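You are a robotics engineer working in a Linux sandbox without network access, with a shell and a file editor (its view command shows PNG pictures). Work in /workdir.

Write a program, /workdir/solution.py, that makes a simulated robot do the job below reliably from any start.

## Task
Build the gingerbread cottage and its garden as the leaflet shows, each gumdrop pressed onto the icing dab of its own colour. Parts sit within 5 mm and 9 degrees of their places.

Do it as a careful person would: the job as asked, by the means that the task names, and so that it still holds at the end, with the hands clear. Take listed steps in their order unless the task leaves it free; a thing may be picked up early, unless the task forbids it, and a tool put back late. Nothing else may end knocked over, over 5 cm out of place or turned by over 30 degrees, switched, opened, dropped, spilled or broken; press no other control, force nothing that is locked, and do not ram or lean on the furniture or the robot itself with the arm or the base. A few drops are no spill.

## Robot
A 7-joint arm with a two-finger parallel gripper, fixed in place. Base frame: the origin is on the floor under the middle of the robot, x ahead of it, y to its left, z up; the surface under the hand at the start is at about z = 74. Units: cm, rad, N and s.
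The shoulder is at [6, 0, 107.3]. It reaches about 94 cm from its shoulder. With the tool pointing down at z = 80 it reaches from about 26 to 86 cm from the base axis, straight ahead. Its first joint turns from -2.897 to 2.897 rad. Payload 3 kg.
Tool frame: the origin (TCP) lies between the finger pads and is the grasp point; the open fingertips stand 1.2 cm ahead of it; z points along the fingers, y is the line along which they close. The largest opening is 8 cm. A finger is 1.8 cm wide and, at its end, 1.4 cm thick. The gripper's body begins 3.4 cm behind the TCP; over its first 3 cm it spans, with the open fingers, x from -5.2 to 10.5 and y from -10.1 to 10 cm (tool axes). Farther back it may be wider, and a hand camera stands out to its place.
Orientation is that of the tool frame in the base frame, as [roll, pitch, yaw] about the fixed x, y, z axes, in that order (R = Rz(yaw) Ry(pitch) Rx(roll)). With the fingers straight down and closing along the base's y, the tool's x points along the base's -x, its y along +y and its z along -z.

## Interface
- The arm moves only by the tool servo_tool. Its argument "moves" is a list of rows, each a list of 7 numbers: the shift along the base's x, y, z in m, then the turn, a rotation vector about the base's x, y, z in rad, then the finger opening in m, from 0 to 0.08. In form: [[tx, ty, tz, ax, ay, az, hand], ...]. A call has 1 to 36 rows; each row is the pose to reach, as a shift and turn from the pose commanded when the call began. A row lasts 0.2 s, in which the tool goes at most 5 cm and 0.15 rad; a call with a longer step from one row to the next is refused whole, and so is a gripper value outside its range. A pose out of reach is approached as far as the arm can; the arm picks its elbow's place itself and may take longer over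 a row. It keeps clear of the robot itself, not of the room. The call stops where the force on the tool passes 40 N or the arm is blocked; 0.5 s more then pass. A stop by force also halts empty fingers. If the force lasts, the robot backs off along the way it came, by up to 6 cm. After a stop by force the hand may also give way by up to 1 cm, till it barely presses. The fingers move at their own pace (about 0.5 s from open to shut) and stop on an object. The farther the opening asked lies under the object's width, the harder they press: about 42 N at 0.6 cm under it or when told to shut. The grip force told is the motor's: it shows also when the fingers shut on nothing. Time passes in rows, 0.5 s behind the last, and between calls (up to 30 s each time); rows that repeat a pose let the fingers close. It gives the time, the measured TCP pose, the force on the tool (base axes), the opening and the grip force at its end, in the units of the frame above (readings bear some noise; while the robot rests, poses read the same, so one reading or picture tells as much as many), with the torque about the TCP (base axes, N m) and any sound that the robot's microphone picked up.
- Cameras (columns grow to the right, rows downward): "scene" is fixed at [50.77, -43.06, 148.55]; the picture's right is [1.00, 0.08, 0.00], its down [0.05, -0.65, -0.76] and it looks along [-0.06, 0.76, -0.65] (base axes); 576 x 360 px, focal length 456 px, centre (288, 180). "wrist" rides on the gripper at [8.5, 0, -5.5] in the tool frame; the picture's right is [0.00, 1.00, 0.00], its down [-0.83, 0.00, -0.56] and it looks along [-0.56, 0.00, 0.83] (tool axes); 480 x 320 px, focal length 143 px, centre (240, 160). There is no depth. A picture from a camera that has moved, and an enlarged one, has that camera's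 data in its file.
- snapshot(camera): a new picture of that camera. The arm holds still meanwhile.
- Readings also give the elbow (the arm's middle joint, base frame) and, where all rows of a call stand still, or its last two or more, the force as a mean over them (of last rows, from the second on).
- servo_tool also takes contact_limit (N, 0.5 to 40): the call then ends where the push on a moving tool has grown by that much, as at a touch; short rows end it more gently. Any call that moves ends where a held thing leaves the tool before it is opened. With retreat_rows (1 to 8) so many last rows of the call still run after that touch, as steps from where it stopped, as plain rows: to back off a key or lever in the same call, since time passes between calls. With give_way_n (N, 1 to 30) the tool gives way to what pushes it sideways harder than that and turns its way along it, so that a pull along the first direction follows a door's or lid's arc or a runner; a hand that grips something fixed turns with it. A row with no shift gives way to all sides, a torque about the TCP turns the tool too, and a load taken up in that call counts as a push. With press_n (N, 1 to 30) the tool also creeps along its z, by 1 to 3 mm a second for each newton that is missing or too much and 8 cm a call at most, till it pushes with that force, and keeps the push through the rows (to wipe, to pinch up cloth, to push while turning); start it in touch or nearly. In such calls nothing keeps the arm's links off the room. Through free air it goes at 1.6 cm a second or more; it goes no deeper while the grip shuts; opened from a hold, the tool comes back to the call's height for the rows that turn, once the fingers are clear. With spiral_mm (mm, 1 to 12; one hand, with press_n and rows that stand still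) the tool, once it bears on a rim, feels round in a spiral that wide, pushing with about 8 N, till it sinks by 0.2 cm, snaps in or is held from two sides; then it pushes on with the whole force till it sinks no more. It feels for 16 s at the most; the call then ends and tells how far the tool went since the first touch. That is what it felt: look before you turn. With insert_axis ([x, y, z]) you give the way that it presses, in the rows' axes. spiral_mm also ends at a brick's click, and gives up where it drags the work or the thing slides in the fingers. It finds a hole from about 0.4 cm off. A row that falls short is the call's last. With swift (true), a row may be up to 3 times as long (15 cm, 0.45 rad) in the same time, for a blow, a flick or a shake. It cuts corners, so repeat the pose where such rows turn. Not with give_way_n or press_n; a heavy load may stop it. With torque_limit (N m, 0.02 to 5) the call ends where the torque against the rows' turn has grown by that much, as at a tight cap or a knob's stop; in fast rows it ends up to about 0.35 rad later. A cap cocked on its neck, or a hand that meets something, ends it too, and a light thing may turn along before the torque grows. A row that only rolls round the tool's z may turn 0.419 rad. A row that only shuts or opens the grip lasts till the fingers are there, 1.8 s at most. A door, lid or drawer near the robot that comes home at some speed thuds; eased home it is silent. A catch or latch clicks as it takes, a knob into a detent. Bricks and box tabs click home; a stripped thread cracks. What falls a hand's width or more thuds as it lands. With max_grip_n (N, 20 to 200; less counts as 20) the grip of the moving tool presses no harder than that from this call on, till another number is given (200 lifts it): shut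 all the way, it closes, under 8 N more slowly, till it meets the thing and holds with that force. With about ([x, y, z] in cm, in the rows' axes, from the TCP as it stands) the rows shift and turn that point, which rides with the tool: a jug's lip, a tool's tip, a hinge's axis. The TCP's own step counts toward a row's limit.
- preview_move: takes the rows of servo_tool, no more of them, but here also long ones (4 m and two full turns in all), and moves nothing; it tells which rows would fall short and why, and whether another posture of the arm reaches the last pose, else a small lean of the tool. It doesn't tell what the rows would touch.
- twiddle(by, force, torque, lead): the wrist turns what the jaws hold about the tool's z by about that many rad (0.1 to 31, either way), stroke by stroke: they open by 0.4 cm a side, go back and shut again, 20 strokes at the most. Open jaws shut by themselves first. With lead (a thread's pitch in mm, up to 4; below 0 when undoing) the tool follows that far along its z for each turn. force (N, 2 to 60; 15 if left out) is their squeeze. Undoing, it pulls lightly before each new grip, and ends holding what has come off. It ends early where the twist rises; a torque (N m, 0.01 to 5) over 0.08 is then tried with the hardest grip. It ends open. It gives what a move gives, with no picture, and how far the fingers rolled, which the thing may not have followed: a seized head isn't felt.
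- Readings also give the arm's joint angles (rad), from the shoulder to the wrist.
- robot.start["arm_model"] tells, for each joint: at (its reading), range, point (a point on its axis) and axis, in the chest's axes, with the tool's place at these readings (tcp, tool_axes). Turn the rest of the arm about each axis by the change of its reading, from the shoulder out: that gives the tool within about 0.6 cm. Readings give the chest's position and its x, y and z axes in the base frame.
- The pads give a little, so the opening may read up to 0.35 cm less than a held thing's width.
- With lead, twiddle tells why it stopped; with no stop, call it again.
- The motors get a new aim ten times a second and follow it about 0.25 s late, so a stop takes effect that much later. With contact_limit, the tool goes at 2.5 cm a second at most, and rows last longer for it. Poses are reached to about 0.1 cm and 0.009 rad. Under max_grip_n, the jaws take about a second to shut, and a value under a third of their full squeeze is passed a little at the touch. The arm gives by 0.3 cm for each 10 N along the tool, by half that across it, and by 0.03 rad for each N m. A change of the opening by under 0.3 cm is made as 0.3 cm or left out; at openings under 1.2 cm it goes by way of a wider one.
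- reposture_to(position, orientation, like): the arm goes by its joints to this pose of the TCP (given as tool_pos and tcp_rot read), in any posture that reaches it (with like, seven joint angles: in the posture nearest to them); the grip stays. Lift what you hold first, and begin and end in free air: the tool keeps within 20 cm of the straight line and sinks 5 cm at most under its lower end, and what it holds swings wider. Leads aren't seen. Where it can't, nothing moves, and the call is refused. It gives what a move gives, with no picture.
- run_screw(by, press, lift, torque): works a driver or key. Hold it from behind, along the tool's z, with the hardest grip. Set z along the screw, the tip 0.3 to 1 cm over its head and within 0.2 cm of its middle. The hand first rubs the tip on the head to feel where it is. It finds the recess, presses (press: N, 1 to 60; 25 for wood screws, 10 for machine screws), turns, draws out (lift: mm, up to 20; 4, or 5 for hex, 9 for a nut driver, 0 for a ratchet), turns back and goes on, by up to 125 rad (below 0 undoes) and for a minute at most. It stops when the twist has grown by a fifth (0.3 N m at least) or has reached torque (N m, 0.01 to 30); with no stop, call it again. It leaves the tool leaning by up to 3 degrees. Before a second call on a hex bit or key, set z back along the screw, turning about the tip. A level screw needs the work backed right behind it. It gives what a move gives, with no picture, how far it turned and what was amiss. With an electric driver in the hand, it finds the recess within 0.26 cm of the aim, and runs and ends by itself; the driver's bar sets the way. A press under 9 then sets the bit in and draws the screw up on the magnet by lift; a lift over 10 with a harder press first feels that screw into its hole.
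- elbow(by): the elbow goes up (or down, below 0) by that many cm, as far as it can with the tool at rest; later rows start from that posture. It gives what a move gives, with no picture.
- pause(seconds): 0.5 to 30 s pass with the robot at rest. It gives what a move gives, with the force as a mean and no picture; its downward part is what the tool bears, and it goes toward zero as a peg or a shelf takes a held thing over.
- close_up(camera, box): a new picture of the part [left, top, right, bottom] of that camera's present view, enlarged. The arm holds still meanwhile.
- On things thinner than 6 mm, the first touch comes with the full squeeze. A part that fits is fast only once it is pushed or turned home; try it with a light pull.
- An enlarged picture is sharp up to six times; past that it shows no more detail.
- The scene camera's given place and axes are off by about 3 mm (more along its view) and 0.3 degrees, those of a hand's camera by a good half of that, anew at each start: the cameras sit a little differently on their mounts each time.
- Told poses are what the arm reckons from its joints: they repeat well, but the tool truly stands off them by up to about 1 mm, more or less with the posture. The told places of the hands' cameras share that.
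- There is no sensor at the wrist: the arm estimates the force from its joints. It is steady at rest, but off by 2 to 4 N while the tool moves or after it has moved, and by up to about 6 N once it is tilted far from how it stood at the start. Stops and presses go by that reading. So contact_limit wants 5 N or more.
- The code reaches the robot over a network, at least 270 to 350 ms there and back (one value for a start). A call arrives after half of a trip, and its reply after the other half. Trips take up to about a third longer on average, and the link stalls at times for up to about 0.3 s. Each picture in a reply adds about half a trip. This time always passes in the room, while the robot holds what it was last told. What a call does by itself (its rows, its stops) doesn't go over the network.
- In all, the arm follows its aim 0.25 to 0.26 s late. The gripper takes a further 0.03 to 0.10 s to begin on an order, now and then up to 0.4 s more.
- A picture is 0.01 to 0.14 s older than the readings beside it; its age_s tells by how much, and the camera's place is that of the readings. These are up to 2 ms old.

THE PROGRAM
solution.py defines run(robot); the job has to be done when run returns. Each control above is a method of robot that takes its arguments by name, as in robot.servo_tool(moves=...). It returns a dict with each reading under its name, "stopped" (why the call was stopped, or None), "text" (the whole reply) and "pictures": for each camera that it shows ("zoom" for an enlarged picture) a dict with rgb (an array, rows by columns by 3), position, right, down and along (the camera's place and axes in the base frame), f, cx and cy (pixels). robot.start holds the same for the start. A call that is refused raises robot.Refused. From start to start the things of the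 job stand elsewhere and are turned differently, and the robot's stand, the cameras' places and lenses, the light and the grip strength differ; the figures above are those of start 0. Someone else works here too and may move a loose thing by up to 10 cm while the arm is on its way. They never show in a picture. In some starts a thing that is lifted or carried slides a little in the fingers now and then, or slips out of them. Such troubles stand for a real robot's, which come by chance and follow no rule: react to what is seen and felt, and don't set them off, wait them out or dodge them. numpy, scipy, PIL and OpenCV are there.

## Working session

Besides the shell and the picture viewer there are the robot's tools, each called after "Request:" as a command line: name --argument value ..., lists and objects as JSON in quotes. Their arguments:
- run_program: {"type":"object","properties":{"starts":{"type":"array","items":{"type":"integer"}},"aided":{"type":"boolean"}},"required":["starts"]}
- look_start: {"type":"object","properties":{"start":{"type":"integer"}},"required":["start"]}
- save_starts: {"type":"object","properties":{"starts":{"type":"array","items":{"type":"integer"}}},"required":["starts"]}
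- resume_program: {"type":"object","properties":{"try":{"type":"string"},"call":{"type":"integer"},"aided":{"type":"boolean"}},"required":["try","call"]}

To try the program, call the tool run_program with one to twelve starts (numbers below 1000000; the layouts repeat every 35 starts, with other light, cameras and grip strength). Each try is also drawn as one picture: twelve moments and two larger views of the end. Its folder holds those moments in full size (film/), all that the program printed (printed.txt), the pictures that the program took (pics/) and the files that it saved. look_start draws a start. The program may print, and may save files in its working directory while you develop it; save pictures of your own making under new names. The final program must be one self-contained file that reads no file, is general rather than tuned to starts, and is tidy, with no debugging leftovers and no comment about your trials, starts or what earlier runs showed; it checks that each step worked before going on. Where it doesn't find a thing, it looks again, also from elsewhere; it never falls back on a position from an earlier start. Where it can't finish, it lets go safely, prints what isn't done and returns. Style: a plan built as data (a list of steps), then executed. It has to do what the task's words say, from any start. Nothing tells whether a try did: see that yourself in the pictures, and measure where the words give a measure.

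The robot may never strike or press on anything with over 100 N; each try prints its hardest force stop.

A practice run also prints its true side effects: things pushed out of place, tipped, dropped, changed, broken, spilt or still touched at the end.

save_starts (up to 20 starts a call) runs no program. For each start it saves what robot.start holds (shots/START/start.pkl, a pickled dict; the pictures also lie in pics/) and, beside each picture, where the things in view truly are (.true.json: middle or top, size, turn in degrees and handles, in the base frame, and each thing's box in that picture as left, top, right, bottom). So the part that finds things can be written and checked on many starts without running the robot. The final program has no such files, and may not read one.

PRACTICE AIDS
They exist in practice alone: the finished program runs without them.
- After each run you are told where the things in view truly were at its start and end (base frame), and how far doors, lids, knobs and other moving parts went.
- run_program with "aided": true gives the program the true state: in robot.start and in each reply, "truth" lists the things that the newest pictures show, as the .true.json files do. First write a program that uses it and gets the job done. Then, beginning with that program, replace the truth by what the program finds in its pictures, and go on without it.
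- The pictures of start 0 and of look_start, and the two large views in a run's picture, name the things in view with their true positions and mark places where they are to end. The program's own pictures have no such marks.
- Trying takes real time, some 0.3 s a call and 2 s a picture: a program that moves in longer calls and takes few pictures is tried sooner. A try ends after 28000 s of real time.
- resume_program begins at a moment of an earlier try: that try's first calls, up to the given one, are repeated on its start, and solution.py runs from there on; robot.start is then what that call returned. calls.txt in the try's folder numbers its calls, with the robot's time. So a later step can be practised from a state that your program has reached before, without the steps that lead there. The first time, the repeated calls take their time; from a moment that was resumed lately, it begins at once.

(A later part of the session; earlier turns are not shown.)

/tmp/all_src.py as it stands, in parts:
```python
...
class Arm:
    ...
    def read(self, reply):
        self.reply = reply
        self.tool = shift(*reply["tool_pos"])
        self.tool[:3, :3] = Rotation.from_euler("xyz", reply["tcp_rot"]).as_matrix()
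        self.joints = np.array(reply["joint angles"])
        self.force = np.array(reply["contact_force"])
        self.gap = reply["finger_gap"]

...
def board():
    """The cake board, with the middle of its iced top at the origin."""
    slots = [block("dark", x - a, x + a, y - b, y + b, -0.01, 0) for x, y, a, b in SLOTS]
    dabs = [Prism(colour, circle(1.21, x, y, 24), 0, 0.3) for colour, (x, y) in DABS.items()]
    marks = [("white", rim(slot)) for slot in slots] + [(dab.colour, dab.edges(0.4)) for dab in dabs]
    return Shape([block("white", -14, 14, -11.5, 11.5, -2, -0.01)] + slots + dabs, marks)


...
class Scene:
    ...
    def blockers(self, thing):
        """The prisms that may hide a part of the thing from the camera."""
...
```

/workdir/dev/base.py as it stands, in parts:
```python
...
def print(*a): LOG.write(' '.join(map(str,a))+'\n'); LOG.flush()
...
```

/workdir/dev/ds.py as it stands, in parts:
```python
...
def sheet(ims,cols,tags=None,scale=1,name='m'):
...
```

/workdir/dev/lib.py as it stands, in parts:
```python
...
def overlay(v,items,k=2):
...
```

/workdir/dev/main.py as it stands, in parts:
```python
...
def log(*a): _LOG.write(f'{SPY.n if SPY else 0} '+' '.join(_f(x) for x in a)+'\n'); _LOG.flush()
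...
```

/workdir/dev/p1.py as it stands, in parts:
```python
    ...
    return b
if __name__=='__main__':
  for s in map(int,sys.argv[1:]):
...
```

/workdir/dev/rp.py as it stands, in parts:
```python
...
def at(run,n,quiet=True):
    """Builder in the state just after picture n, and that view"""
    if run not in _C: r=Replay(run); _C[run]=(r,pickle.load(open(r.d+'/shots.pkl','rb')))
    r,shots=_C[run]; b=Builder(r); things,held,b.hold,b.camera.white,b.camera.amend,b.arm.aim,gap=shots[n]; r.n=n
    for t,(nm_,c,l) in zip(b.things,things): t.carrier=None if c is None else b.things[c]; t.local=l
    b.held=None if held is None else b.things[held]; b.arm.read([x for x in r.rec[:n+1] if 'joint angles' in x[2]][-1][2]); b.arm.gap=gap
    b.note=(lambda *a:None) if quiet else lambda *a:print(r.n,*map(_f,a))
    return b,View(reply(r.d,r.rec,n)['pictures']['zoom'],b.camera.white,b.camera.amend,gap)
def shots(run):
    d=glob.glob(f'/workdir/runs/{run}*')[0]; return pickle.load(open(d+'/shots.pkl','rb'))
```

```bash
cd /workdir; cat > dev/sum.py <<'E'
import sys,glob,re
for d in sorted(glob.glob(f'/workdir/runs/{sys.argv[1]}*')):
    o=d.split('/')[-1]+':'; 
    for l in open(d+'/log.txt'):
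        w=l.split()
        if len(w)<2 or not w[0].isdigit(): continue
        n=w[0]
        if w[1]=='===': o+=f' |{n} '+''.join(x[:4] for x in w[3:w.index('clock')][:1])+' '
        elif w[1]=='stage': o+=('s' if w[2]=='None' else 'S')
        elif w[1]=='entry': o+='e'
        elif w[1]=='slid': o+='~'
        elif w[1]=='sight' and w[2]=='False': o+='B'
        elif w[1]=='inspect':
            v=[float(x) for x in re.findall(r'-?\d+\.?\d*(?:e-?\d+)?',l)[1:]]
            if v[0]<.7 or max(map(abs,v[1:4]))>.25 or max(map(abs,v[4:7]))>.05: o+=f'({v[0]:.1f} {v[1]:.1f} {v[2]:.1f} {v[3]:.1f} r{max(map(abs,v[4:7])):.2f})'
        elif w[1]=='trouble': o+=f'<{n} '+' '.join(w[2:])[:60]+'>'
        elif w[1]=='SOUND': o+=f'<{n} SOUND {l.strip()[-30:]}>'
        elif w[1]=='STOP': o+=f'<{n} STOP>'
        elif w[1]=='EXC': o+=' EXC '+[x for x in open(d+'/log.txt').read().split('EXC')[1].split('\n') if x.strip()][-2][-80:]
        elif w[1]=='END': o+=f' END {n}'
    p=open(d+'/printed.txt').read().strip()
    print(o+('\n   PRINTED: '+p[-300:] if p else ''))
E
python3 dev/sum.py 028
```

```text
028_start38: |17 wall ess |41 wall ess |65 wind es |87 door es |109 door e<127 STOP>Sese<141 STOP>Sess |154 roof es |174 roof es |194 wafe <199 the wafer has been moved>es |219 fork ess |243 poin Be<259 STOP>BSe<265 STOP>BS |269 fenc <279 STOP><279 the fence has slipped out of the fingers>~eB~s~eesBe<314 STOP>B~Ses~s~eess |340 fenc ess |365 red es |389 yell es |413 gree <421 STOP><422 the fingers met something beside the green gumdrop>es(0.5 0.4 0.0 0.2 r0.01) |447 purp es(0.5 0.5 -0.0 0.2 r0.02) END 470
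028_start50: |17 wall ess |42 wall ess |65 wind es |85 door es |105 door ess |129 roof es |149 roof es |170 wafe es |189 fork ess |212 poin eBs |233 fenc eBsBs |258 fenc ess |282 red es |304 yell es(0.9 0.3 0.0 -0.1 r0.01) |329 gree es(0.6 0.4 0.0 0.1 r0.02) |353 purp es(0.5 0.4 0.1 0.2 r0.01) END 375
028_start61: |17 wall ess |41 wall ess |64 wind es |84 door es |104 door ess |129 roof es |151 roof es |171 wafe es |190 fork ess |214 poin es |235 fenc es~ses<263 STOP>~S~ee~see<285 STOP>BSe<292 STOP>BSBes~eBes<312 STOP>B~SBesBe<326 STOP>S<328 STOP>BSBeBs<337 STOP>BS EXC <run_path>.Trouble: the fence doesn't go into its place END 339
028_start68: |17 wall ess |41 wall ess |65 wind es |86 door es |108 door es~s(0.7 -0.0 0.0 -0.0 r0.01) |132 roof ~es |152 roof es |172 wafe es(1.0 0.3 0.1 -0.1 r0.01) |191 fork ess |216 poin es |236 fenc ess |259 fenc ess |284 red ~e~ee<306 STOP>S EXC <run_path>.Trouble: the red gumdrop couldn't be pressed on END 312
```

View /workdir/runs/028_start50/film.png

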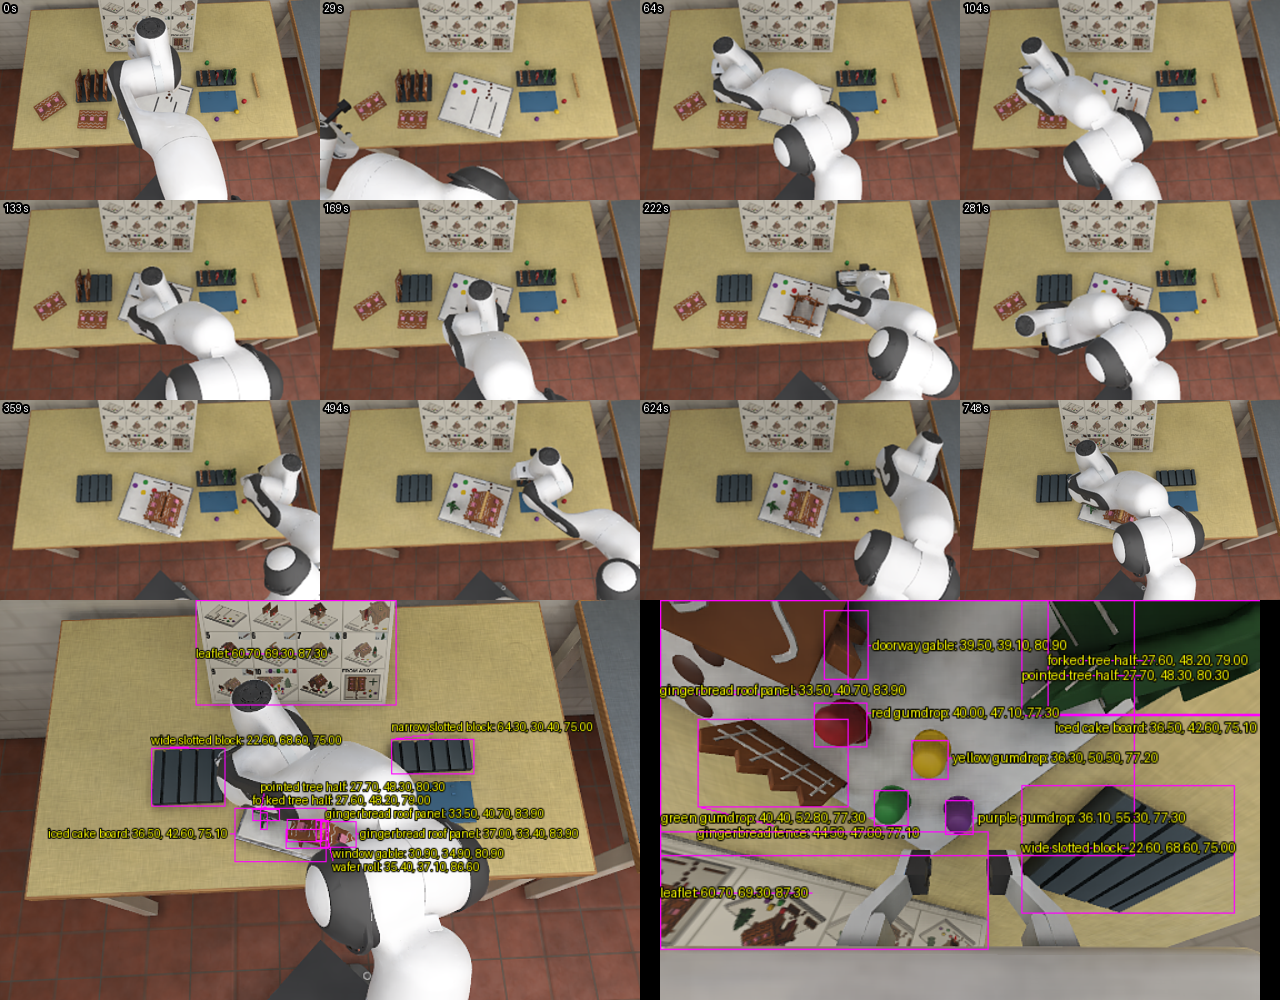

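```bash
cd /workdir; ls runs/028_start50 runs/028_start50/film | tr '\n' ' '; echo; awk '$1>=243 && $1<=300' runs/028_start38/log.txt | cut -c1-170; echo; awk '$1>=120 && $1<=132' runs/028_start38/log.txt | cut -c1-170
```

```text
runs/028_start50: calls.txt film film.png log.txt pics printed.txt rec.pkl shots.pkl solution.py  runs/028_start50/film: 00_0s.png 01_29s.png 02_64s.png 03_104s.png 04_133s.png 05_169s.png 06_222s.png 07_281s.png 08_359s.png 09_494s.png 10_624s.png 11_748s.png 
243 inspect 0.966 [-0.102 0.009 -0.135] [0.004 -0.007 -0.006]
243 === STEP pointed tree clock 464.7
245 spot small rack 0.69 [0.0 0.0 -0.016]
245 refit small rack 0.952 [0.027 -0.091 0.021] [-0.0 0.0 0.001]
245 choose pointed tree 0.531 [0.089 -0.0 8.487] 0.3 0.955
249 refit pointed tree 0.92 [0.146 0.039 -0.006] [0.002 0.0 -0.007]
252 gripped 0.59 7.2
255 refit board 0.846 [0.007 0.019 0.018] [-0.0 -0.0 0.0]
255 sight True 0.89 [-0.013 -0.006 0.007] [0.006 -0.0 -0.001] 0.061
258 refit board 0.431 [0.018 0.026 0.003] [-0.0 0.0 -0.005]
258 sight False 0.881 [-0.012 -0.012 0.008] [0.004 -0.0 0.0] 0.047
258 entry 0 [0.038 0.049 -0.002] 0.064
259 STOP stopped in row 22: the force on the tool changed by as much as was asked; the commanded pose now lie [-1.1, 0.2, 1.1]
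260 refit board 0.386 [0.012 0.017 0.009] [0.0 -0.0 -0.009]
260 sight False 0.902 [0.076 0.002 0.015] [0.001 0.001 -0.0] 0.089
260 stage stopped in row 22: the force on the tool changed by as much as was asked; the commanded pose now lies on the row's line, as far along as the tool got 0.463 [0.1
264 refit board 1.0 [-0.012 -0.013 -0.005] [-0.0 0.0 -0.001]
264 sight True 0.937 [0.046 -0.01 0.016] [0.005 0.0 -0.0] 0.072
264 entry 0 [-0.1 0.037 0.082] 0.137
265 STOP stopped in row 22: the force on the tool changed by as much as was asked; the commanded pose now lie [-2.1, 0.2, 2.4]
266 refit board 0.373 [0.021 0.014 0.039] [0.0 -0.0 -0.003]
266 sight False 0.902 [0.04 0.001 0.013] [-0.0 0.0 0.0] 0.047
266 stage stopped in row 22: the force on the tool changed by as much as was asked; the commanded pose now lies on the row's line, as far along as the tool got 0.312 [0.0
269 inspect 0.938 [-0.096 0.073 -0.002] [0.005 0.004 -0.01]
269 === STEP fence clock 517.8
271 spot small rack 0.714 [0.0 0.0 -0.021]
271 refit small rack 0.946 [0.011 0.019 0.019] [-0.0 0.0 0.001]
271 choose fence 0.18 [2.745 -0.0 3.897] 0.15 0.989
275 refit fence 0.959 [0.1 -0.002 -0.008] [-0.002 -0.0 0.001]
278 gripped 0.59 7.2
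279 STOP stopped in row 4: the held thing left the tool; the commanded pose is now the measured one [-1.5, 2.4, -0.2]
279 trouble the fence has slipped out of the fingers
281 spot small rack 0.691 [0.0 0.0 -0.019]
281 refit small rack 0.946 [0.014 -0.022 0.019] [-0.0 0.0 0.002]
281 choose fence 1.18 [2.745 -0.0 3.897] 0.15 0.989
285 refit fence 0.757 [0.217 0.076 0.002] [0.019 0.0 0.006]
288 gripped 0.59 7.4
291 refit board 0.646 [-0.026 0.175 0.144] [0.0 -0.0 -0.012]
291 sight True 0.595 [0.04 0.031 -0.02] [-0.003 -0.0 0.0] 0.063
291 slid 0.818 [0.173 0.026 0.513] [-0.001 0.232 0.0]
295 refit board 0.824 [-0.053 -0.006 -0.006] [-0.0 0.0 0.0]
295 sight True 0.851 [0.016 0.002 -0.009] [0.001 -0.001 -0.0] 0.019
295 entry 0 [-0.08 0.007 0.012] 0.095
297 refit board 0.4 [-0.116 0.001 -0.028] [0.0 -0.0 0.001]
297 sight False 0.744 [-0.03 -0.005 -0.031] [0.001 -0.0 -0.0] 0.047
297 slid 0.952 [-0.086 -0.018 -0.14] [0.001 0.198 -0.001]
297 stage None 1.182 [0.845 0.02 -0.18] [-1.4 1.4 6.0]

122 refit board 0.926 [-0.021 0.029 -0.087] [0.0 0.001 0.006]
122 sight True 0.935 [0.12 0.011 0.032] [-0.001 0.001 0.001] 0.131
126 refit board 0.746 [-0.018 -0.022 0.025] [-0.0 -0.001 0.002]
126 sight True 1.0 [0.089 0.005 0.044] [-0.002 0.002 0.002] 0.108
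126 entry 0 [-0.028 0.065 0.042] 0.102
127 STOP stopped in row 4: the force on the tool changed by as much as was asked; the commanded pose now lies [-2.5, -0.3, 2.9]
128 refit board 0.664 [0.01 -0.024 0.013] [-0.0 -0.001 0.007]
128 sight True 0.976 [-0.112 -0.017 -0.058] [0.0 -0.0 -0.0] 0.129
128 stage stopped in row 4: the force on the tool changed by as much as was asked; the commanded pose now lies on the row's line, as far along as the tool got 0.417 [-0.1
```

```bash
cd /workdir/dev; cat > v1.py <<'E'
from rp import *
def show(run,ns,cols=4,scale=.8,k=1):
    S=shots(run); ims=[]; tags=[]
    for n in ns:
        nx=min([m for m in S if m>n] or [n]); b,v=at(run,n); b2,_=at(run,nx); items=[]
        if b.held:
            i=b.things.index(b.held); same=b2.held is not None and b2.things.index(b2.held)==i
            items.append((b.held.shape,v.tool@(b2.hold if same else b.hold),b.blockers(b.held)))
        items.append((b.board.shape,b2.board.T,b.blockers(b.board)))
        for t in b2.things[2:]:
            if t is not b2.held and t.T is not None and not(b.held and b.things.index(b.held)==b2.things.index(t)) and np.linalg.norm((t.T-v.tool)[:2,3])<4 and t.kind!='rack': items.append((t.shape,t.T,b2.blockers(t)))
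        ims.append(overlay(v,items,k) if OV else np.clip(v.rgb*200,0,255).astype(np.uint8)); tags.append(n)
    sheet(ims,cols,tags,scale)
OV=True
if __name__=='__main__':
    run=sys.argv[1]; a=sys.argv[2:]
    if 'raw' in a: OV=False; a.remove('raw')
    S=sorted(shots(run)); ns=[]
    for x in a:
        if '-' in x: lo,hi=map(int,x.split('-')); ns+=[n for n in S if lo<=n<=hi]
        else: ns.append(int(x))
    show(run,ns,cols=min(4,len(ns)) if len(ns)>4 else 2,scale=.75 if len(ns)>4 else 1.3)
E
python3 v1.py 028_start38 275 285 291 294 295 297 333-340; awk '$1>=326 && $1<=340' ../runs/028_start38/log.txt | cut -c1-150
```

```text
329 refit board 0.602 [-0.09 -0.017 0.004] [0.0 -0.0 0.001]
329 sight True 0.71 [-0.024 0.004 -0.003] [0.0 -0.001 -0.0] 0.029
329 slid 0.885 [0.311 0.035 0.277] [0.0 -0.488 -0.001]
329 entry 0.02 [-1.566 -0.052 1.522] 3.173
333 refit board 1.0 [0.088 0.02 -0.014] [0.0 0.0 0.003]
333 sight True 0.851 [0.025 0.005 -0.015] [0.0 -0.001 0.0] 0.032
333 entry 0.02 [0.133 0.06 0.068] 0.184
335 refit board 0.833 [0.161 -0.005 0.004] [0.0 0.0 -0.005]
335 sight True 0.75 [0.018 0.01 -0.004] [0.001 -0.0 -0.002] 0.026
335 stage None 0.149 [0.136 -0.018 0.017] [-1.9 0.7 1.0]
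337 refit board 0.686 [-0.109 -0.031 0.022] [-0.0 0.0 -0.001]
337 sight True 0.806 [-0.018 0.02 -0.037] [-0.001 0.0 -0.002] 0.054
337 stage None 0.302 [-0.157 -0.035 0.239] [-0.9 2.0 8.9]
340 inspect 0.882 [0.131 0.012 -0.044] [-0.002 0.002 0.008]
340 === STEP fence clock 623.9
```

View /workdir/pics/m.png

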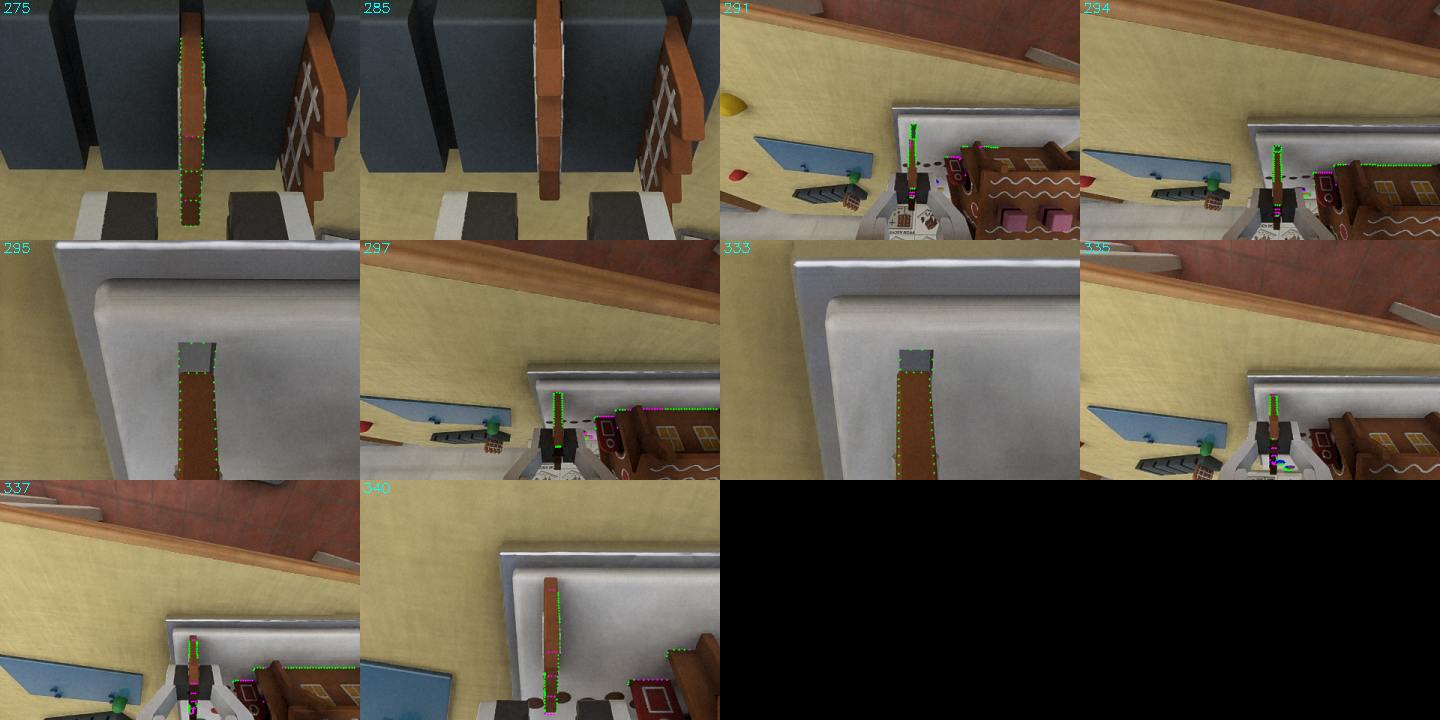

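```bash
cd /workdir; ls; wc -l src/*.py dev/*.py; cat mk.sh; cat src/a_core.py src/b_shapes.py
```

```text
__pycache__
dev
mk.sh
pics
runs
shots
solution.py
src
start0
stats.py
   215 src/a_core.py
   176 src/b_shapes.py
   245 src/c_view.py
   209 src/d_scene.py
    88 src/e_plan.py
   223 src/f_build.py
    13 dev/an.py
     7 dev/an2.py
    10 dev/an3.py
     7 dev/an4.py
    12 dev/an5.py
     5 dev/an6.py
    41 dev/base.py
    53 dev/cal1.py
     6 dev/cal2.py
    23 dev/cal3.py
    35 dev/col1.py
    51 dev/d1.py
    20 dev/d2.py
    35 dev/d3.py
    13 dev/ds.py
     1 dev/first2.py
    15 dev/hook.py
    25 dev/lib.py
    50 dev/main.py
    18 dev/mont.py
    16 dev/o1.py
    18 dev/o2.py
    21 dev/o3.py
    14 dev/o4.py
    43 dev/p1.py
    12 dev/p2.py
    14 dev/q1.py
    37 dev/r1.py
    48 dev/r2.py
    44 dev/rp.py
    22 dev/sum.py
     8 dev/t1.py
    12 dev/t2.py
    25 dev/t3.py
     9 dev/t4.py
    29 dev/t5.py
    19 dev/t6.py
    27 dev/tools.py
    22 dev/v1.py
  2036 total
#!/bin/sh
cd /workdir; cat src/*.py dev/main.py $1 > solution.py; python3 -m py_compile solution.py && python3 -m pyflakes solution.py 2>/dev/null; true
import itertools
from collections import namedtuple

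import cv2
import numpy as np
from scipy import ndimage
from scipy.spatial.transform import Rotation

TABLE = 74.0
UP = np.array([0.0, 0.0, 1.0])


class Trouble(Exception):
    """Something didn't go as it should."""


# ------------------------------------------------------------------ poses (4 x 4, cm)

def pose(at=(0, 0, 0), turn=(0, 0, 0)):
    T = np.eye(4)
    T[:3, :3] = cv2.Rodrigues(np.array(turn, float))[0]
    T[:3, 3] = at
    return T


def shift(x=0.0, y=0.0, z=0.0):
    return pose((x, y, z))


def rot(x=0.0, y=0.0, z=0.0):
    return pose(turn=(x, y, z))


def inv(T):
    U = np.eye(4)
    U[:3, :3] = T[:3, :3].T
    U[:3, 3] = -T[:3, :3].T @ T[:3, 3]
    return U


def apply(T, points):
    return np.asarray(points, float) @ T[:3, :3].T + T[:3, 3]


def rotvec(T):
    return Rotation.from_matrix(T[:3, :3]).as_rotvec()


def yaw_of(T):
    return np.arctan2(T[1, 0], T[0, 0])


def wrap(angle):
    return (angle + np.pi) % (2 * np.pi) - np.pi


def unit(v):
    return v / np.maximum(np.linalg.norm(v, axis=-1, keepdims=True), 1e-9)


def lean(tool):
    """How far the fingers point away from straight down."""
    return np.arctan2(np.hypot(*tool[:2, 2]), -tool[2, 2])


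def hand_down(heading, tilt=0.0):
    """Fingers down, the camera looking along heading; tilt swings the fingers that way."""
    return rot(z=heading) @ rot(y=np.pi - tilt)


# ------------------------------------------------------------------ the arm

class Arm:
    """Kinematics and motion. Keeps the commanded pose, from which the rows count."""

    def __init__(self, robot):
        self.robot = robot
        start, model = robot.start, robot.start["arm_model"]
        chest = shift(*start["chest position"])
        chest[:3, :3] = np.array(start["chest axes"]).T
        self.points = apply(chest, model["point"])
        self.axes = unit(np.array(model["axis"]) @ chest[:3, :3].T)
        self.zero = np.array(model["at"])
        self.limits = np.array(model["range"])
        self.shoulder = self.points[0]
        self.read(start)
        self.home = self.tool.copy()
        self.aim = self.tool.copy()
        self.opening = 8.0
        self.crashes = 0
        self.trust = 0.0

    def read(self, reply):
        self.reply = reply
        self.tool = shift(*reply["tool_pos"])
        self.tool[:3, :3] = Rotation.from_euler("xyz", reply["tcp_rot"]).as_matrix()
        self.joints = np.array(reply["joint angles"])
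        self.force = np.array(reply["contact_force"])
        self.gap = reply["finger_gap"]

    def rebase(self, seen):
        """Brings the commanded pose in line with the finer pose that comes with a picture."""
        position = self.trust * self.aim[:3, 3] + (1 - self.trust) * seen[:3, 3]
        self.aim = seen.copy()
        self.aim[:3, 3] = position
        self.trust = 0.4

    def azimuth(self, point):
        return np.arctan2(point[1] - self.shoulder[1], point[0] - self.shoulder[0])

    def radius(self, point):
        return np.hypot(*(point[:2] - self.shoulder[:2]))

    def polar(self, azimuth, radius, z):
        return np.array([*(self.shoulder[:2] + radius * np.array([np.cos(azimuth), np.sin(azimuth)])), z])

    def forward(self, q):
        """The tool's pose, the joints' points and their axes at the angles q."""
        T, points, axes = np.eye(4), [], []
        for point, axis, angle in zip(self.points, self.axes, q - self.zero):
            points.append(apply(T, point))
            axes.append(T[:3, :3] @ axis)
            step = pose(turn=axis * angle)
            step[:3, 3] = point - step[:3, :3] @ point
            T = T @ step
        return T @ self.home, np.array(points), np.array(axes)

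    def solve(self, T):
        """Elbow-up joint angles for the pose T, or None if it isn't within easy reach."""
        azimuth = self.azimuth(T[:3, 3])
        middle = self.limits[6].mean()
        roll = middle + wrap(azimuth - np.arctan2(-T[0, 1], T[1, 1]) - middle)
        q = np.array([azimuth, 0.5, 0.0, 1.6, 0.0, 1.0, roll])
        low, high = self.limits[:, 0] + 0.12, self.limits[:, 1] - 0.12
        low[3] = 0.65
        for _ in range(40):
            now, points, axes = self.forward(q)
            error = np.r_[T[:3, 3] - now[:3, 3], 30 * rotvec(T @ inv(now))]
            if np.abs(error).max() < 0.05:
                q[6] = middle + wrap(q[6] - middle)
                return q if low[6] < q[6] < high[6] else None
            J = np.c_[np.cross(axes, now[:3, 3] - points), 30 * axes].T
            step = J.T @ np.linalg.solve(J @ J.T + 2 * np.eye(6), error)
            q += step * min(1, 0.5 / np.abs(step).max())
            q[:6] = np.clip(q[:6], low[:6], high[:6])
        return None

    def line(self, start, end, step=4.0, swing=0.13):
        """Poses along the straight way from start to end."""
        way, turn = end[:3, 3] - start[:3, 3], rotvec(end @ inv(start))
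        count = int(max(1, np.ceil(np.linalg.norm(way) / step), np.ceil(np.linalg.norm(turn) / swing)))
        poses = []
        for share in np.arange(1, count + 1) / count:
            T = pose(turn=turn * share) @ start
            T[:3, 3] = start[:3, 3] + way * share
            poses.append(T)
        return poses

    def arc(self, start, end, inward=0.0):
        """Poses round the shoulder from start to end, rolling the way that the last joint allows."""
        (a, lean_a, heading_a), (b, lean_b, heading_b) = (self.stance(T) for T in (start, end))
        b[0] = a[0] + wrap(b[0] - a[0])
        goal = self.solve(end)
        likely = b[0] - a[0] if goal is None else goal[0] - self.joints[0] - goal[6] + self.joints[6]
        spin = likely + wrap(heading_b - heading_a - likely)
        length = np.linalg.norm((b - a) * [max(a[1], b[1]), 1, 1]) + 3 * inward
        turning = abs(spin) + np.linalg.norm(lean_b - lean_a) + abs(b[0] - a[0] - spin) * max(lean(start), lean(end))
        count = int(np.ceil(max(length / 3.6, turning / 0.125)))
        poses = []
        for share in [*(np.arange(count) + 0.5) / max(count, 1), 1]:
            azimuth, radius, z = a + (b - a) * share
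            tip = rot(z=azimuth)[:3, :3] @ (lean_a + (lean_b - lean_a) * share)
            at = self.polar(azimuth, radius - inward * np.sin(np.pi * share), z)
            poses.append(pose(at, tip) @ hand_down(heading_a + spin * share))
        return poses

    def stance(self, T):
        """A pose as its azimuth, radius and height, the turn that tips it (in axes that turn with the azimuth), its heading."""
        tip = unit(np.cross(-UP, T[:3, 2])) * lean(T)
        azimuth = self.azimuth(T[:3, 3])
        return (np.array([azimuth, self.radius(T[:3, 3]), T[2, 3]]), rot(z=-azimuth)[:3, :3] @ tip,
                yaw_of(pose(turn=-tip) @ T) + np.pi)

    def follow(self, poses, **options):
        """Sends the poses as rows. Returns why the arm stopped, or None."""
        poses = list(poses)
        while poses:
            rows = []
            while poses and len(rows) < 36:
                turn = rotvec(poses[0] @ inv(self.aim))
                if rows and np.linalg.norm(turn) > 2.9:
                    break
                last = poses.pop(0)
                rows.append([*(last[:3, 3] - self.aim[:3, 3]) / 100, *turn, self.opening / 100])
            self.read(self.robot.servo_tool(moves=[[float(v) for v in row] for row in rows], **options))
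            self.crashes += "crash" in self.reply["text"]
            astray = np.linalg.norm(self.tool[:3, 3] - last[:3, 3]) > 1.0
            if self.reply["stopped"] or astray:
                self.aim, self.trust = self.tool.copy(), 0.0
                return self.reply["stopped"] or "fell short"
            if np.abs(last - self.aim).max() > 2:
                self.trust = 0.0
            self.aim = last
        return None

    def move(self, *ends, step=4.0, **options):
        poses = [self.aim]
        for end in ends:
            poses += self.line(poses[-1], end, step)
        return self.follow(poses[1:], **options)

    def jaws(self, opening):
        self.opening = opening
        self.follow([self.aim])
        return self.gap


# ------------------------------------------------------------------ shapes

class Prism:
    """An outline in the x-y plane of `frame`, drawn out along its z from low to high."""

    def __init__(self, colour, outline, low, high, frame=np.eye(4)):
        outline = np.array(outline, float)
        ahead = np.roll(outline, -1, 0)
        if (outline[:, 0] * ahead[:, 1] - outline[:, 1] * ahead[:, 0]).sum() < 0:
            outline = outline[::-1]
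        self.colour, self.outline, self.low, self.high, self.frame = colour, outline, low, high, frame
        self.sides = np.roll(outline, -1, 0) - outline
        self.rings = apply(frame, [[[x, y, z] for x, y in outline] for z in (low, high)])

    def placed(self, T):
        return Prism(self.colour, self.outline, self.low, self.high, T @ self.frame)

    def edges(self, pitch):
        """Points along the edges, each with the edge's direction and its two faces' normals."""
        normals = unit(np.c_[self.sides[:, 1], -self.sides[:, 0], np.zeros(len(self.sides))]) @ self.frame[:3, :3].T
        axis, rows = self.frame[:3, 2], []
        for k, normal in enumerate(normals):
            (a, b), (c, d) = self.rings[:, k], self.rings[:, (k + 1) % len(normals)]
            for start, end, other in ((a, c, -axis), (b, d, axis), (a, b, normals[k - 1])):
                length = np.linalg.norm(end - start)
                if length > 0.22:
                    count = max(1, round(length / pitch))
                    for share in (np.arange(count) + 1) / (count + 1):
                        rows.append([start + share * (end - start), (end - start) / length, normal, other])
        return np.reshape(rows, (-1, 4, 3))

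    def cloud(self, pitch=0.7):
        """Points over both ends and the edges, for clearances."""
        low, high = self.outline.min(0), self.outline.max(0)
        grid = np.mgrid[low[0] + 0.2:high[0]:1.5 * pitch, low[1] + 0.2:high[1]:1.5 * pitch].reshape(2, -1).T
        grid = grid[self.contains(grid)]
        ends = [apply(self.frame, np.c_[grid, np.full(len(grid), z)]) for z in (self.low, self.high)]
        return np.concatenate([*self.rings, self.edges(pitch)[:, 0], *ends])

    def crossings(self, a, b):
        way, to = (b - a)[:, None], self.outline[None] - a[:, None]
        det = way[..., 0] * self.sides[:, 1] - way[..., 1] * self.sides[:, 0] + 1e-12
        t = (to[..., 0] * self.sides[:, 1] - to[..., 1] * self.sides[:, 0]) / det
        s = (to[..., 0] * way[..., 1] - to[..., 1] * way[..., 0]) / det
        return ((t >= 0) & (t < 1) & (s >= 0) & (s < 1)).sum(1)

    def contains(self, points):
        return self.crossings(points, points + [313.7, 171.3]) % 2 == 1

    def hides(self, eye, points):
        """Which of the points can't be seen from eye because of this prism."""
        back = inv(self.frame)
        eye, way = apply(back, eye), apply(back, points) - apply(back, eye)
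        ends = (np.array([[self.low], [self.high]]) - eye[2]) / (way[:, 2] + 1e-12)
        near, far = np.maximum(ends.min(0), 0), np.minimum(ends.max(0), 1)
        a, b = (eye[:2] + way[:, :2] * np.clip(t, 0, 1)[:, None] for t in (near, far))
        return (near < far) & ((self.crossings(a, b) > 0) | self.contains(a))


class Shape:
    """Prisms, the first one lowest, and marks: points on edges that show in a picture."""

    def __init__(self, prisms, marks=None, pitch=0.3):
        self.prisms = prisms
        marks = marks or [(prism.colour, prism.edges(pitch)) for prism in prisms]
        self.marks = np.concatenate([rows for _, rows in marks])
        self.colours = np.concatenate([[colour] * len(rows) for colour, rows in marks])
        self.cloud = np.concatenate([prism.cloud() for prism in prisms])
        self.low, self.high = self.cloud.min(0), self.cloud.max(0)
        self.middle = (self.low + self.high) / 2

    def placed(self, T):
        return [prism.placed(T) for prism in self.prisms]


def rectangle(x0, x1, y0, y1):
    return [(x0, y0), (x1, y0), (x1, y1), (x0, y1)]


def block(colour, x0, x1, y0, y1, z0, z1):
    return Prism(colour, rectangle(x0, x1, y0, y1), z0, z1)


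def circle(radius, x=0.0, y=0.0, count=16):
    angles = np.arange(count) * 2 * np.pi / count
    return np.c_[x + radius * np.cos(angles), y + radius * np.sin(angles)]


def plate(colour, half):
    """An upright biscuit, given by the right half of its outline, with its foot's middle at the origin."""
    outline = half + [(-x, z) for x, z in half[::-1] if x]
    return Shape([Prism(colour, outline, -0.3, 0.3, rot(x=np.pi / 2))], pitch=0.2)


def notch(x, mouth, floor):
    lip = mouth + np.sign(floor - mouth) * 0.28
    return [(x - 0.53, mouth), (x - 0.34, lip), (x - 0.34, floor), (x + 0.34, floor), (x + 0.34, lip), (x + 0.53, mouth)]


def gumdrop(colour):
    """A stack of discs; its marks lie on the smooth skin, with normals a little to either side."""
    profile = np.array([(1.02, 0), (1.01, 0.4), (1.0, 0.8), (0.98, 1.25), (0.88, 1.54), (0.7, 1.78), (0.37, 1.92), (0, 1.95)])
    discs = [Prism(colour, circle(r1), z0, z1) for (_, z0), (r1, z1) in zip(profile[:-2], profile[1:])]
    rows = []
    for k, (radius, z) in enumerate(profile[:-1]):
        below = np.array([0, -1.0]) if k == 0 else unit((profile[k] - profile[k - 1])[::-1] * [1, -1])
        above = unit((profile[k + 1] - profile[k])[::-1] * [1, -1])
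        for angle in np.arange(32) * np.pi / 16:
            turn, side = rot(z=angle)[:3, :3], np.pi / 32
            rows.append(np.array([[radius, 0, z], [0, 1, 0], [below[0], 0, below[1]], [above[0], 0, above[1]]]) @ turn.T)
            middle, along = (profile[k] + profile[k + 1]) / 2, unit(profile[k + 1] - profile[k])
            rows.append(np.array([[middle[0], 0, middle[1]], [along[0], 0, along[1]],
                                  [above[0], -side, above[1]], [above[0], side, above[1]]]) @ turn.T)
    return Shape(discs, [(colour, np.array(rows))])


def rim(slot):
    """Marks round a slot's mouth, with the icing on their inner side."""
    rows = slot.edges(0.3)
    rows = rows[rows[:, 3, 2] > 0.5]
    rows[:, 2] = -0.01 * rows[:, 2] - UP
    return rows


def board():
    """The cake board, with the middle of its iced top at the origin."""
    slots = [block("dark", x - a, x + a, y - b, y + b, -0.01, 0) for x, y, a, b in SLOTS]
    dabs = [Prism(colour, circle(1.21, x, y, 24), 0, 0.3) for colour, (x, y) in DABS.items()]
    marks = [("white", rim(slot)) for slot in slots] + [(dab.colour, dab.edges(0.4)) for dab in dabs]
    return Shape([block("white", -14, 14, -11.5, 11.5, -2, -0.01)] + slots + dabs, marks)


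SLOTS = [(-8.7, 3.5, 0.33, 6.46), (-0.3, 3.5, 0.33, 6.46), (-6.1, -3.4, 0.33, 1.26),
         (9.0, 5.5, 1.46, 0.33), (-10.0, -9.5, 3.06, 0.33), (1.2, -9.5, 3.06, 0.33)]
DABS = {"red": (2.5, -5.2), "yellow": (7.0, -3.0), "green": (7.5, -8.0), "purple": (11.6, -5.2)}
GABLE = notch(4.2, 0, 3.1) + [(5.8, 0), (5.8, 2.8), (6.67, 3.35), (7.78, 4.62), (7.22, 5.1), (6.56, 4.48), (0.2, 9.8)]
BOUGHS = [(1.4, 1.2), (3.2, 1.2), (1.8, 3.4), (2.6, 3.4), (1.35, 5.4), (1.9, 5.4)]
SHAPES = {
    "board": board(),
    "wall": plate("biscuit", [(6.4, 0), (6.4, 6.9)] + notch(4.8, 6.9, 3.9)[::-1]),
    "window gable": plate("biscuit", GABLE),
    "doorway gable": plate("biscuit", [(0, 4.3), (0.92, 3.92), (1.3, 3.0), (1.3, 0)] + GABLE),
    "door": plate("red", [(1.2, 0), (1.2, 3.9), (1.11, 4.36), (0.85, 4.75), (0.46, 5.01), (0, 5.1)]),
    "forked tree": plate("fir", [(1.4, 0)] + [(x, z + 1) for x, z in BOUGHS] + [(0.95, 8)] + notch(0, 8, 4.4)[:2:-1]),
    "pointed tree": plate("fir", notch(0, 0, 3.6)[3:] + [(1.4, 0)] + BOUGHS + [(0, 8.6)]),
    "fence": plate("biscuit", [(3, 0), (3, 3.4), (2.25, 4.2), (1.5, 3.4), (0.75, 4.2), (0, 3.4)]),
    "roof": Shape([block("biscuit", -4.15, 4.15, -6.4, 6.4, 0, 0.6)]
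                  + [block("pink", -0.83, 0.83, y - 0.83, y + 0.83, 0.6, 2.0) for y in (-4, 0, 4)]),
    "wafer": Shape([Prism("wafer", circle(0.7), -6, 6, shift(z=0.7) @ rot(y=np.pi / 2))]),
    "big rack": Shape([block("dark", -6.45, 6.45, -8.0, 8.0, 0, 2.0)]),
    "small rack": Shape([block("dark", -3.7, 3.7, -8.9, 8.9, 0, 2.0)]),
    "leaflet": Shape([Prism("paper", rectangle(-21, 21, 0, 29.7), -0.3, 0, rot(x=1.09))], pitch=1.0),
    **{colour + " gumdrop": gumdrop(colour) for colour in DABS},
}
RACKS = {
    "big rack": [("wall", -5.7), ("wall", -1.9), ("window gable", 1.9), ("doorway gable", 5.7)],
    "small rack": [("forked tree", -7.2), ("pointed tree", -3.6), ("door", 0), ("fence", 3.6), ("fence", 7.2)],
}


def hand_boxes(gap):
    """The hand as boxes (x0, x1, y0, y1, z0, z1) in the tool's frame: fingers first."""
    finger = [(0.9, 0, 1.4, -0.7, 1.2), (1.0, 0.7, 1.8, -1.3, -0.7), (1.0, 1.0, 2.2, -1.9, -1.3), (1.1, 1.1, 2.6, -3.4, -1.9)]
    boxes = [(-x, x, *sorted((side * (gap / 2 + a), side * (gap / 2 + b))), z0, z1)
             for x, a, b, z0, z1 in finger for side in (-1, 1)]
    return np.array(boxes + [(-2.0, 2.0, -10.1, 10.1, -6.0, -3.4), (-3.0, 3.0, -10.3, 10.3, -11, -6.0),
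                             (-5.3, -2.0, -2.5, 2.5, -7.0, -3.4), (6.8, 10.7, -1.6, 1.6, -9.5, -4.6),
                             (2.0, 7.0, -1.0, 1.0, -9.5, -6.5), (-6.0, 6.0, -6.0, 6.0, -28, -10.5)])


def pads(gap):
    """The two dark finger pads in the tool's frame."""
    outline = [(-0.9, -0.6), (0.9, -0.6), (0.9, 0.88), (0.58, 1.2), (-0.58, 1.2), (-0.9, 0.88)]
    return Shape([Prism("dark", outline, low, low + 0.95, rot(x=np.pi / 2)) for low in (gap / 2, -gap / 2 - 0.95)], pitch=0.15)
```

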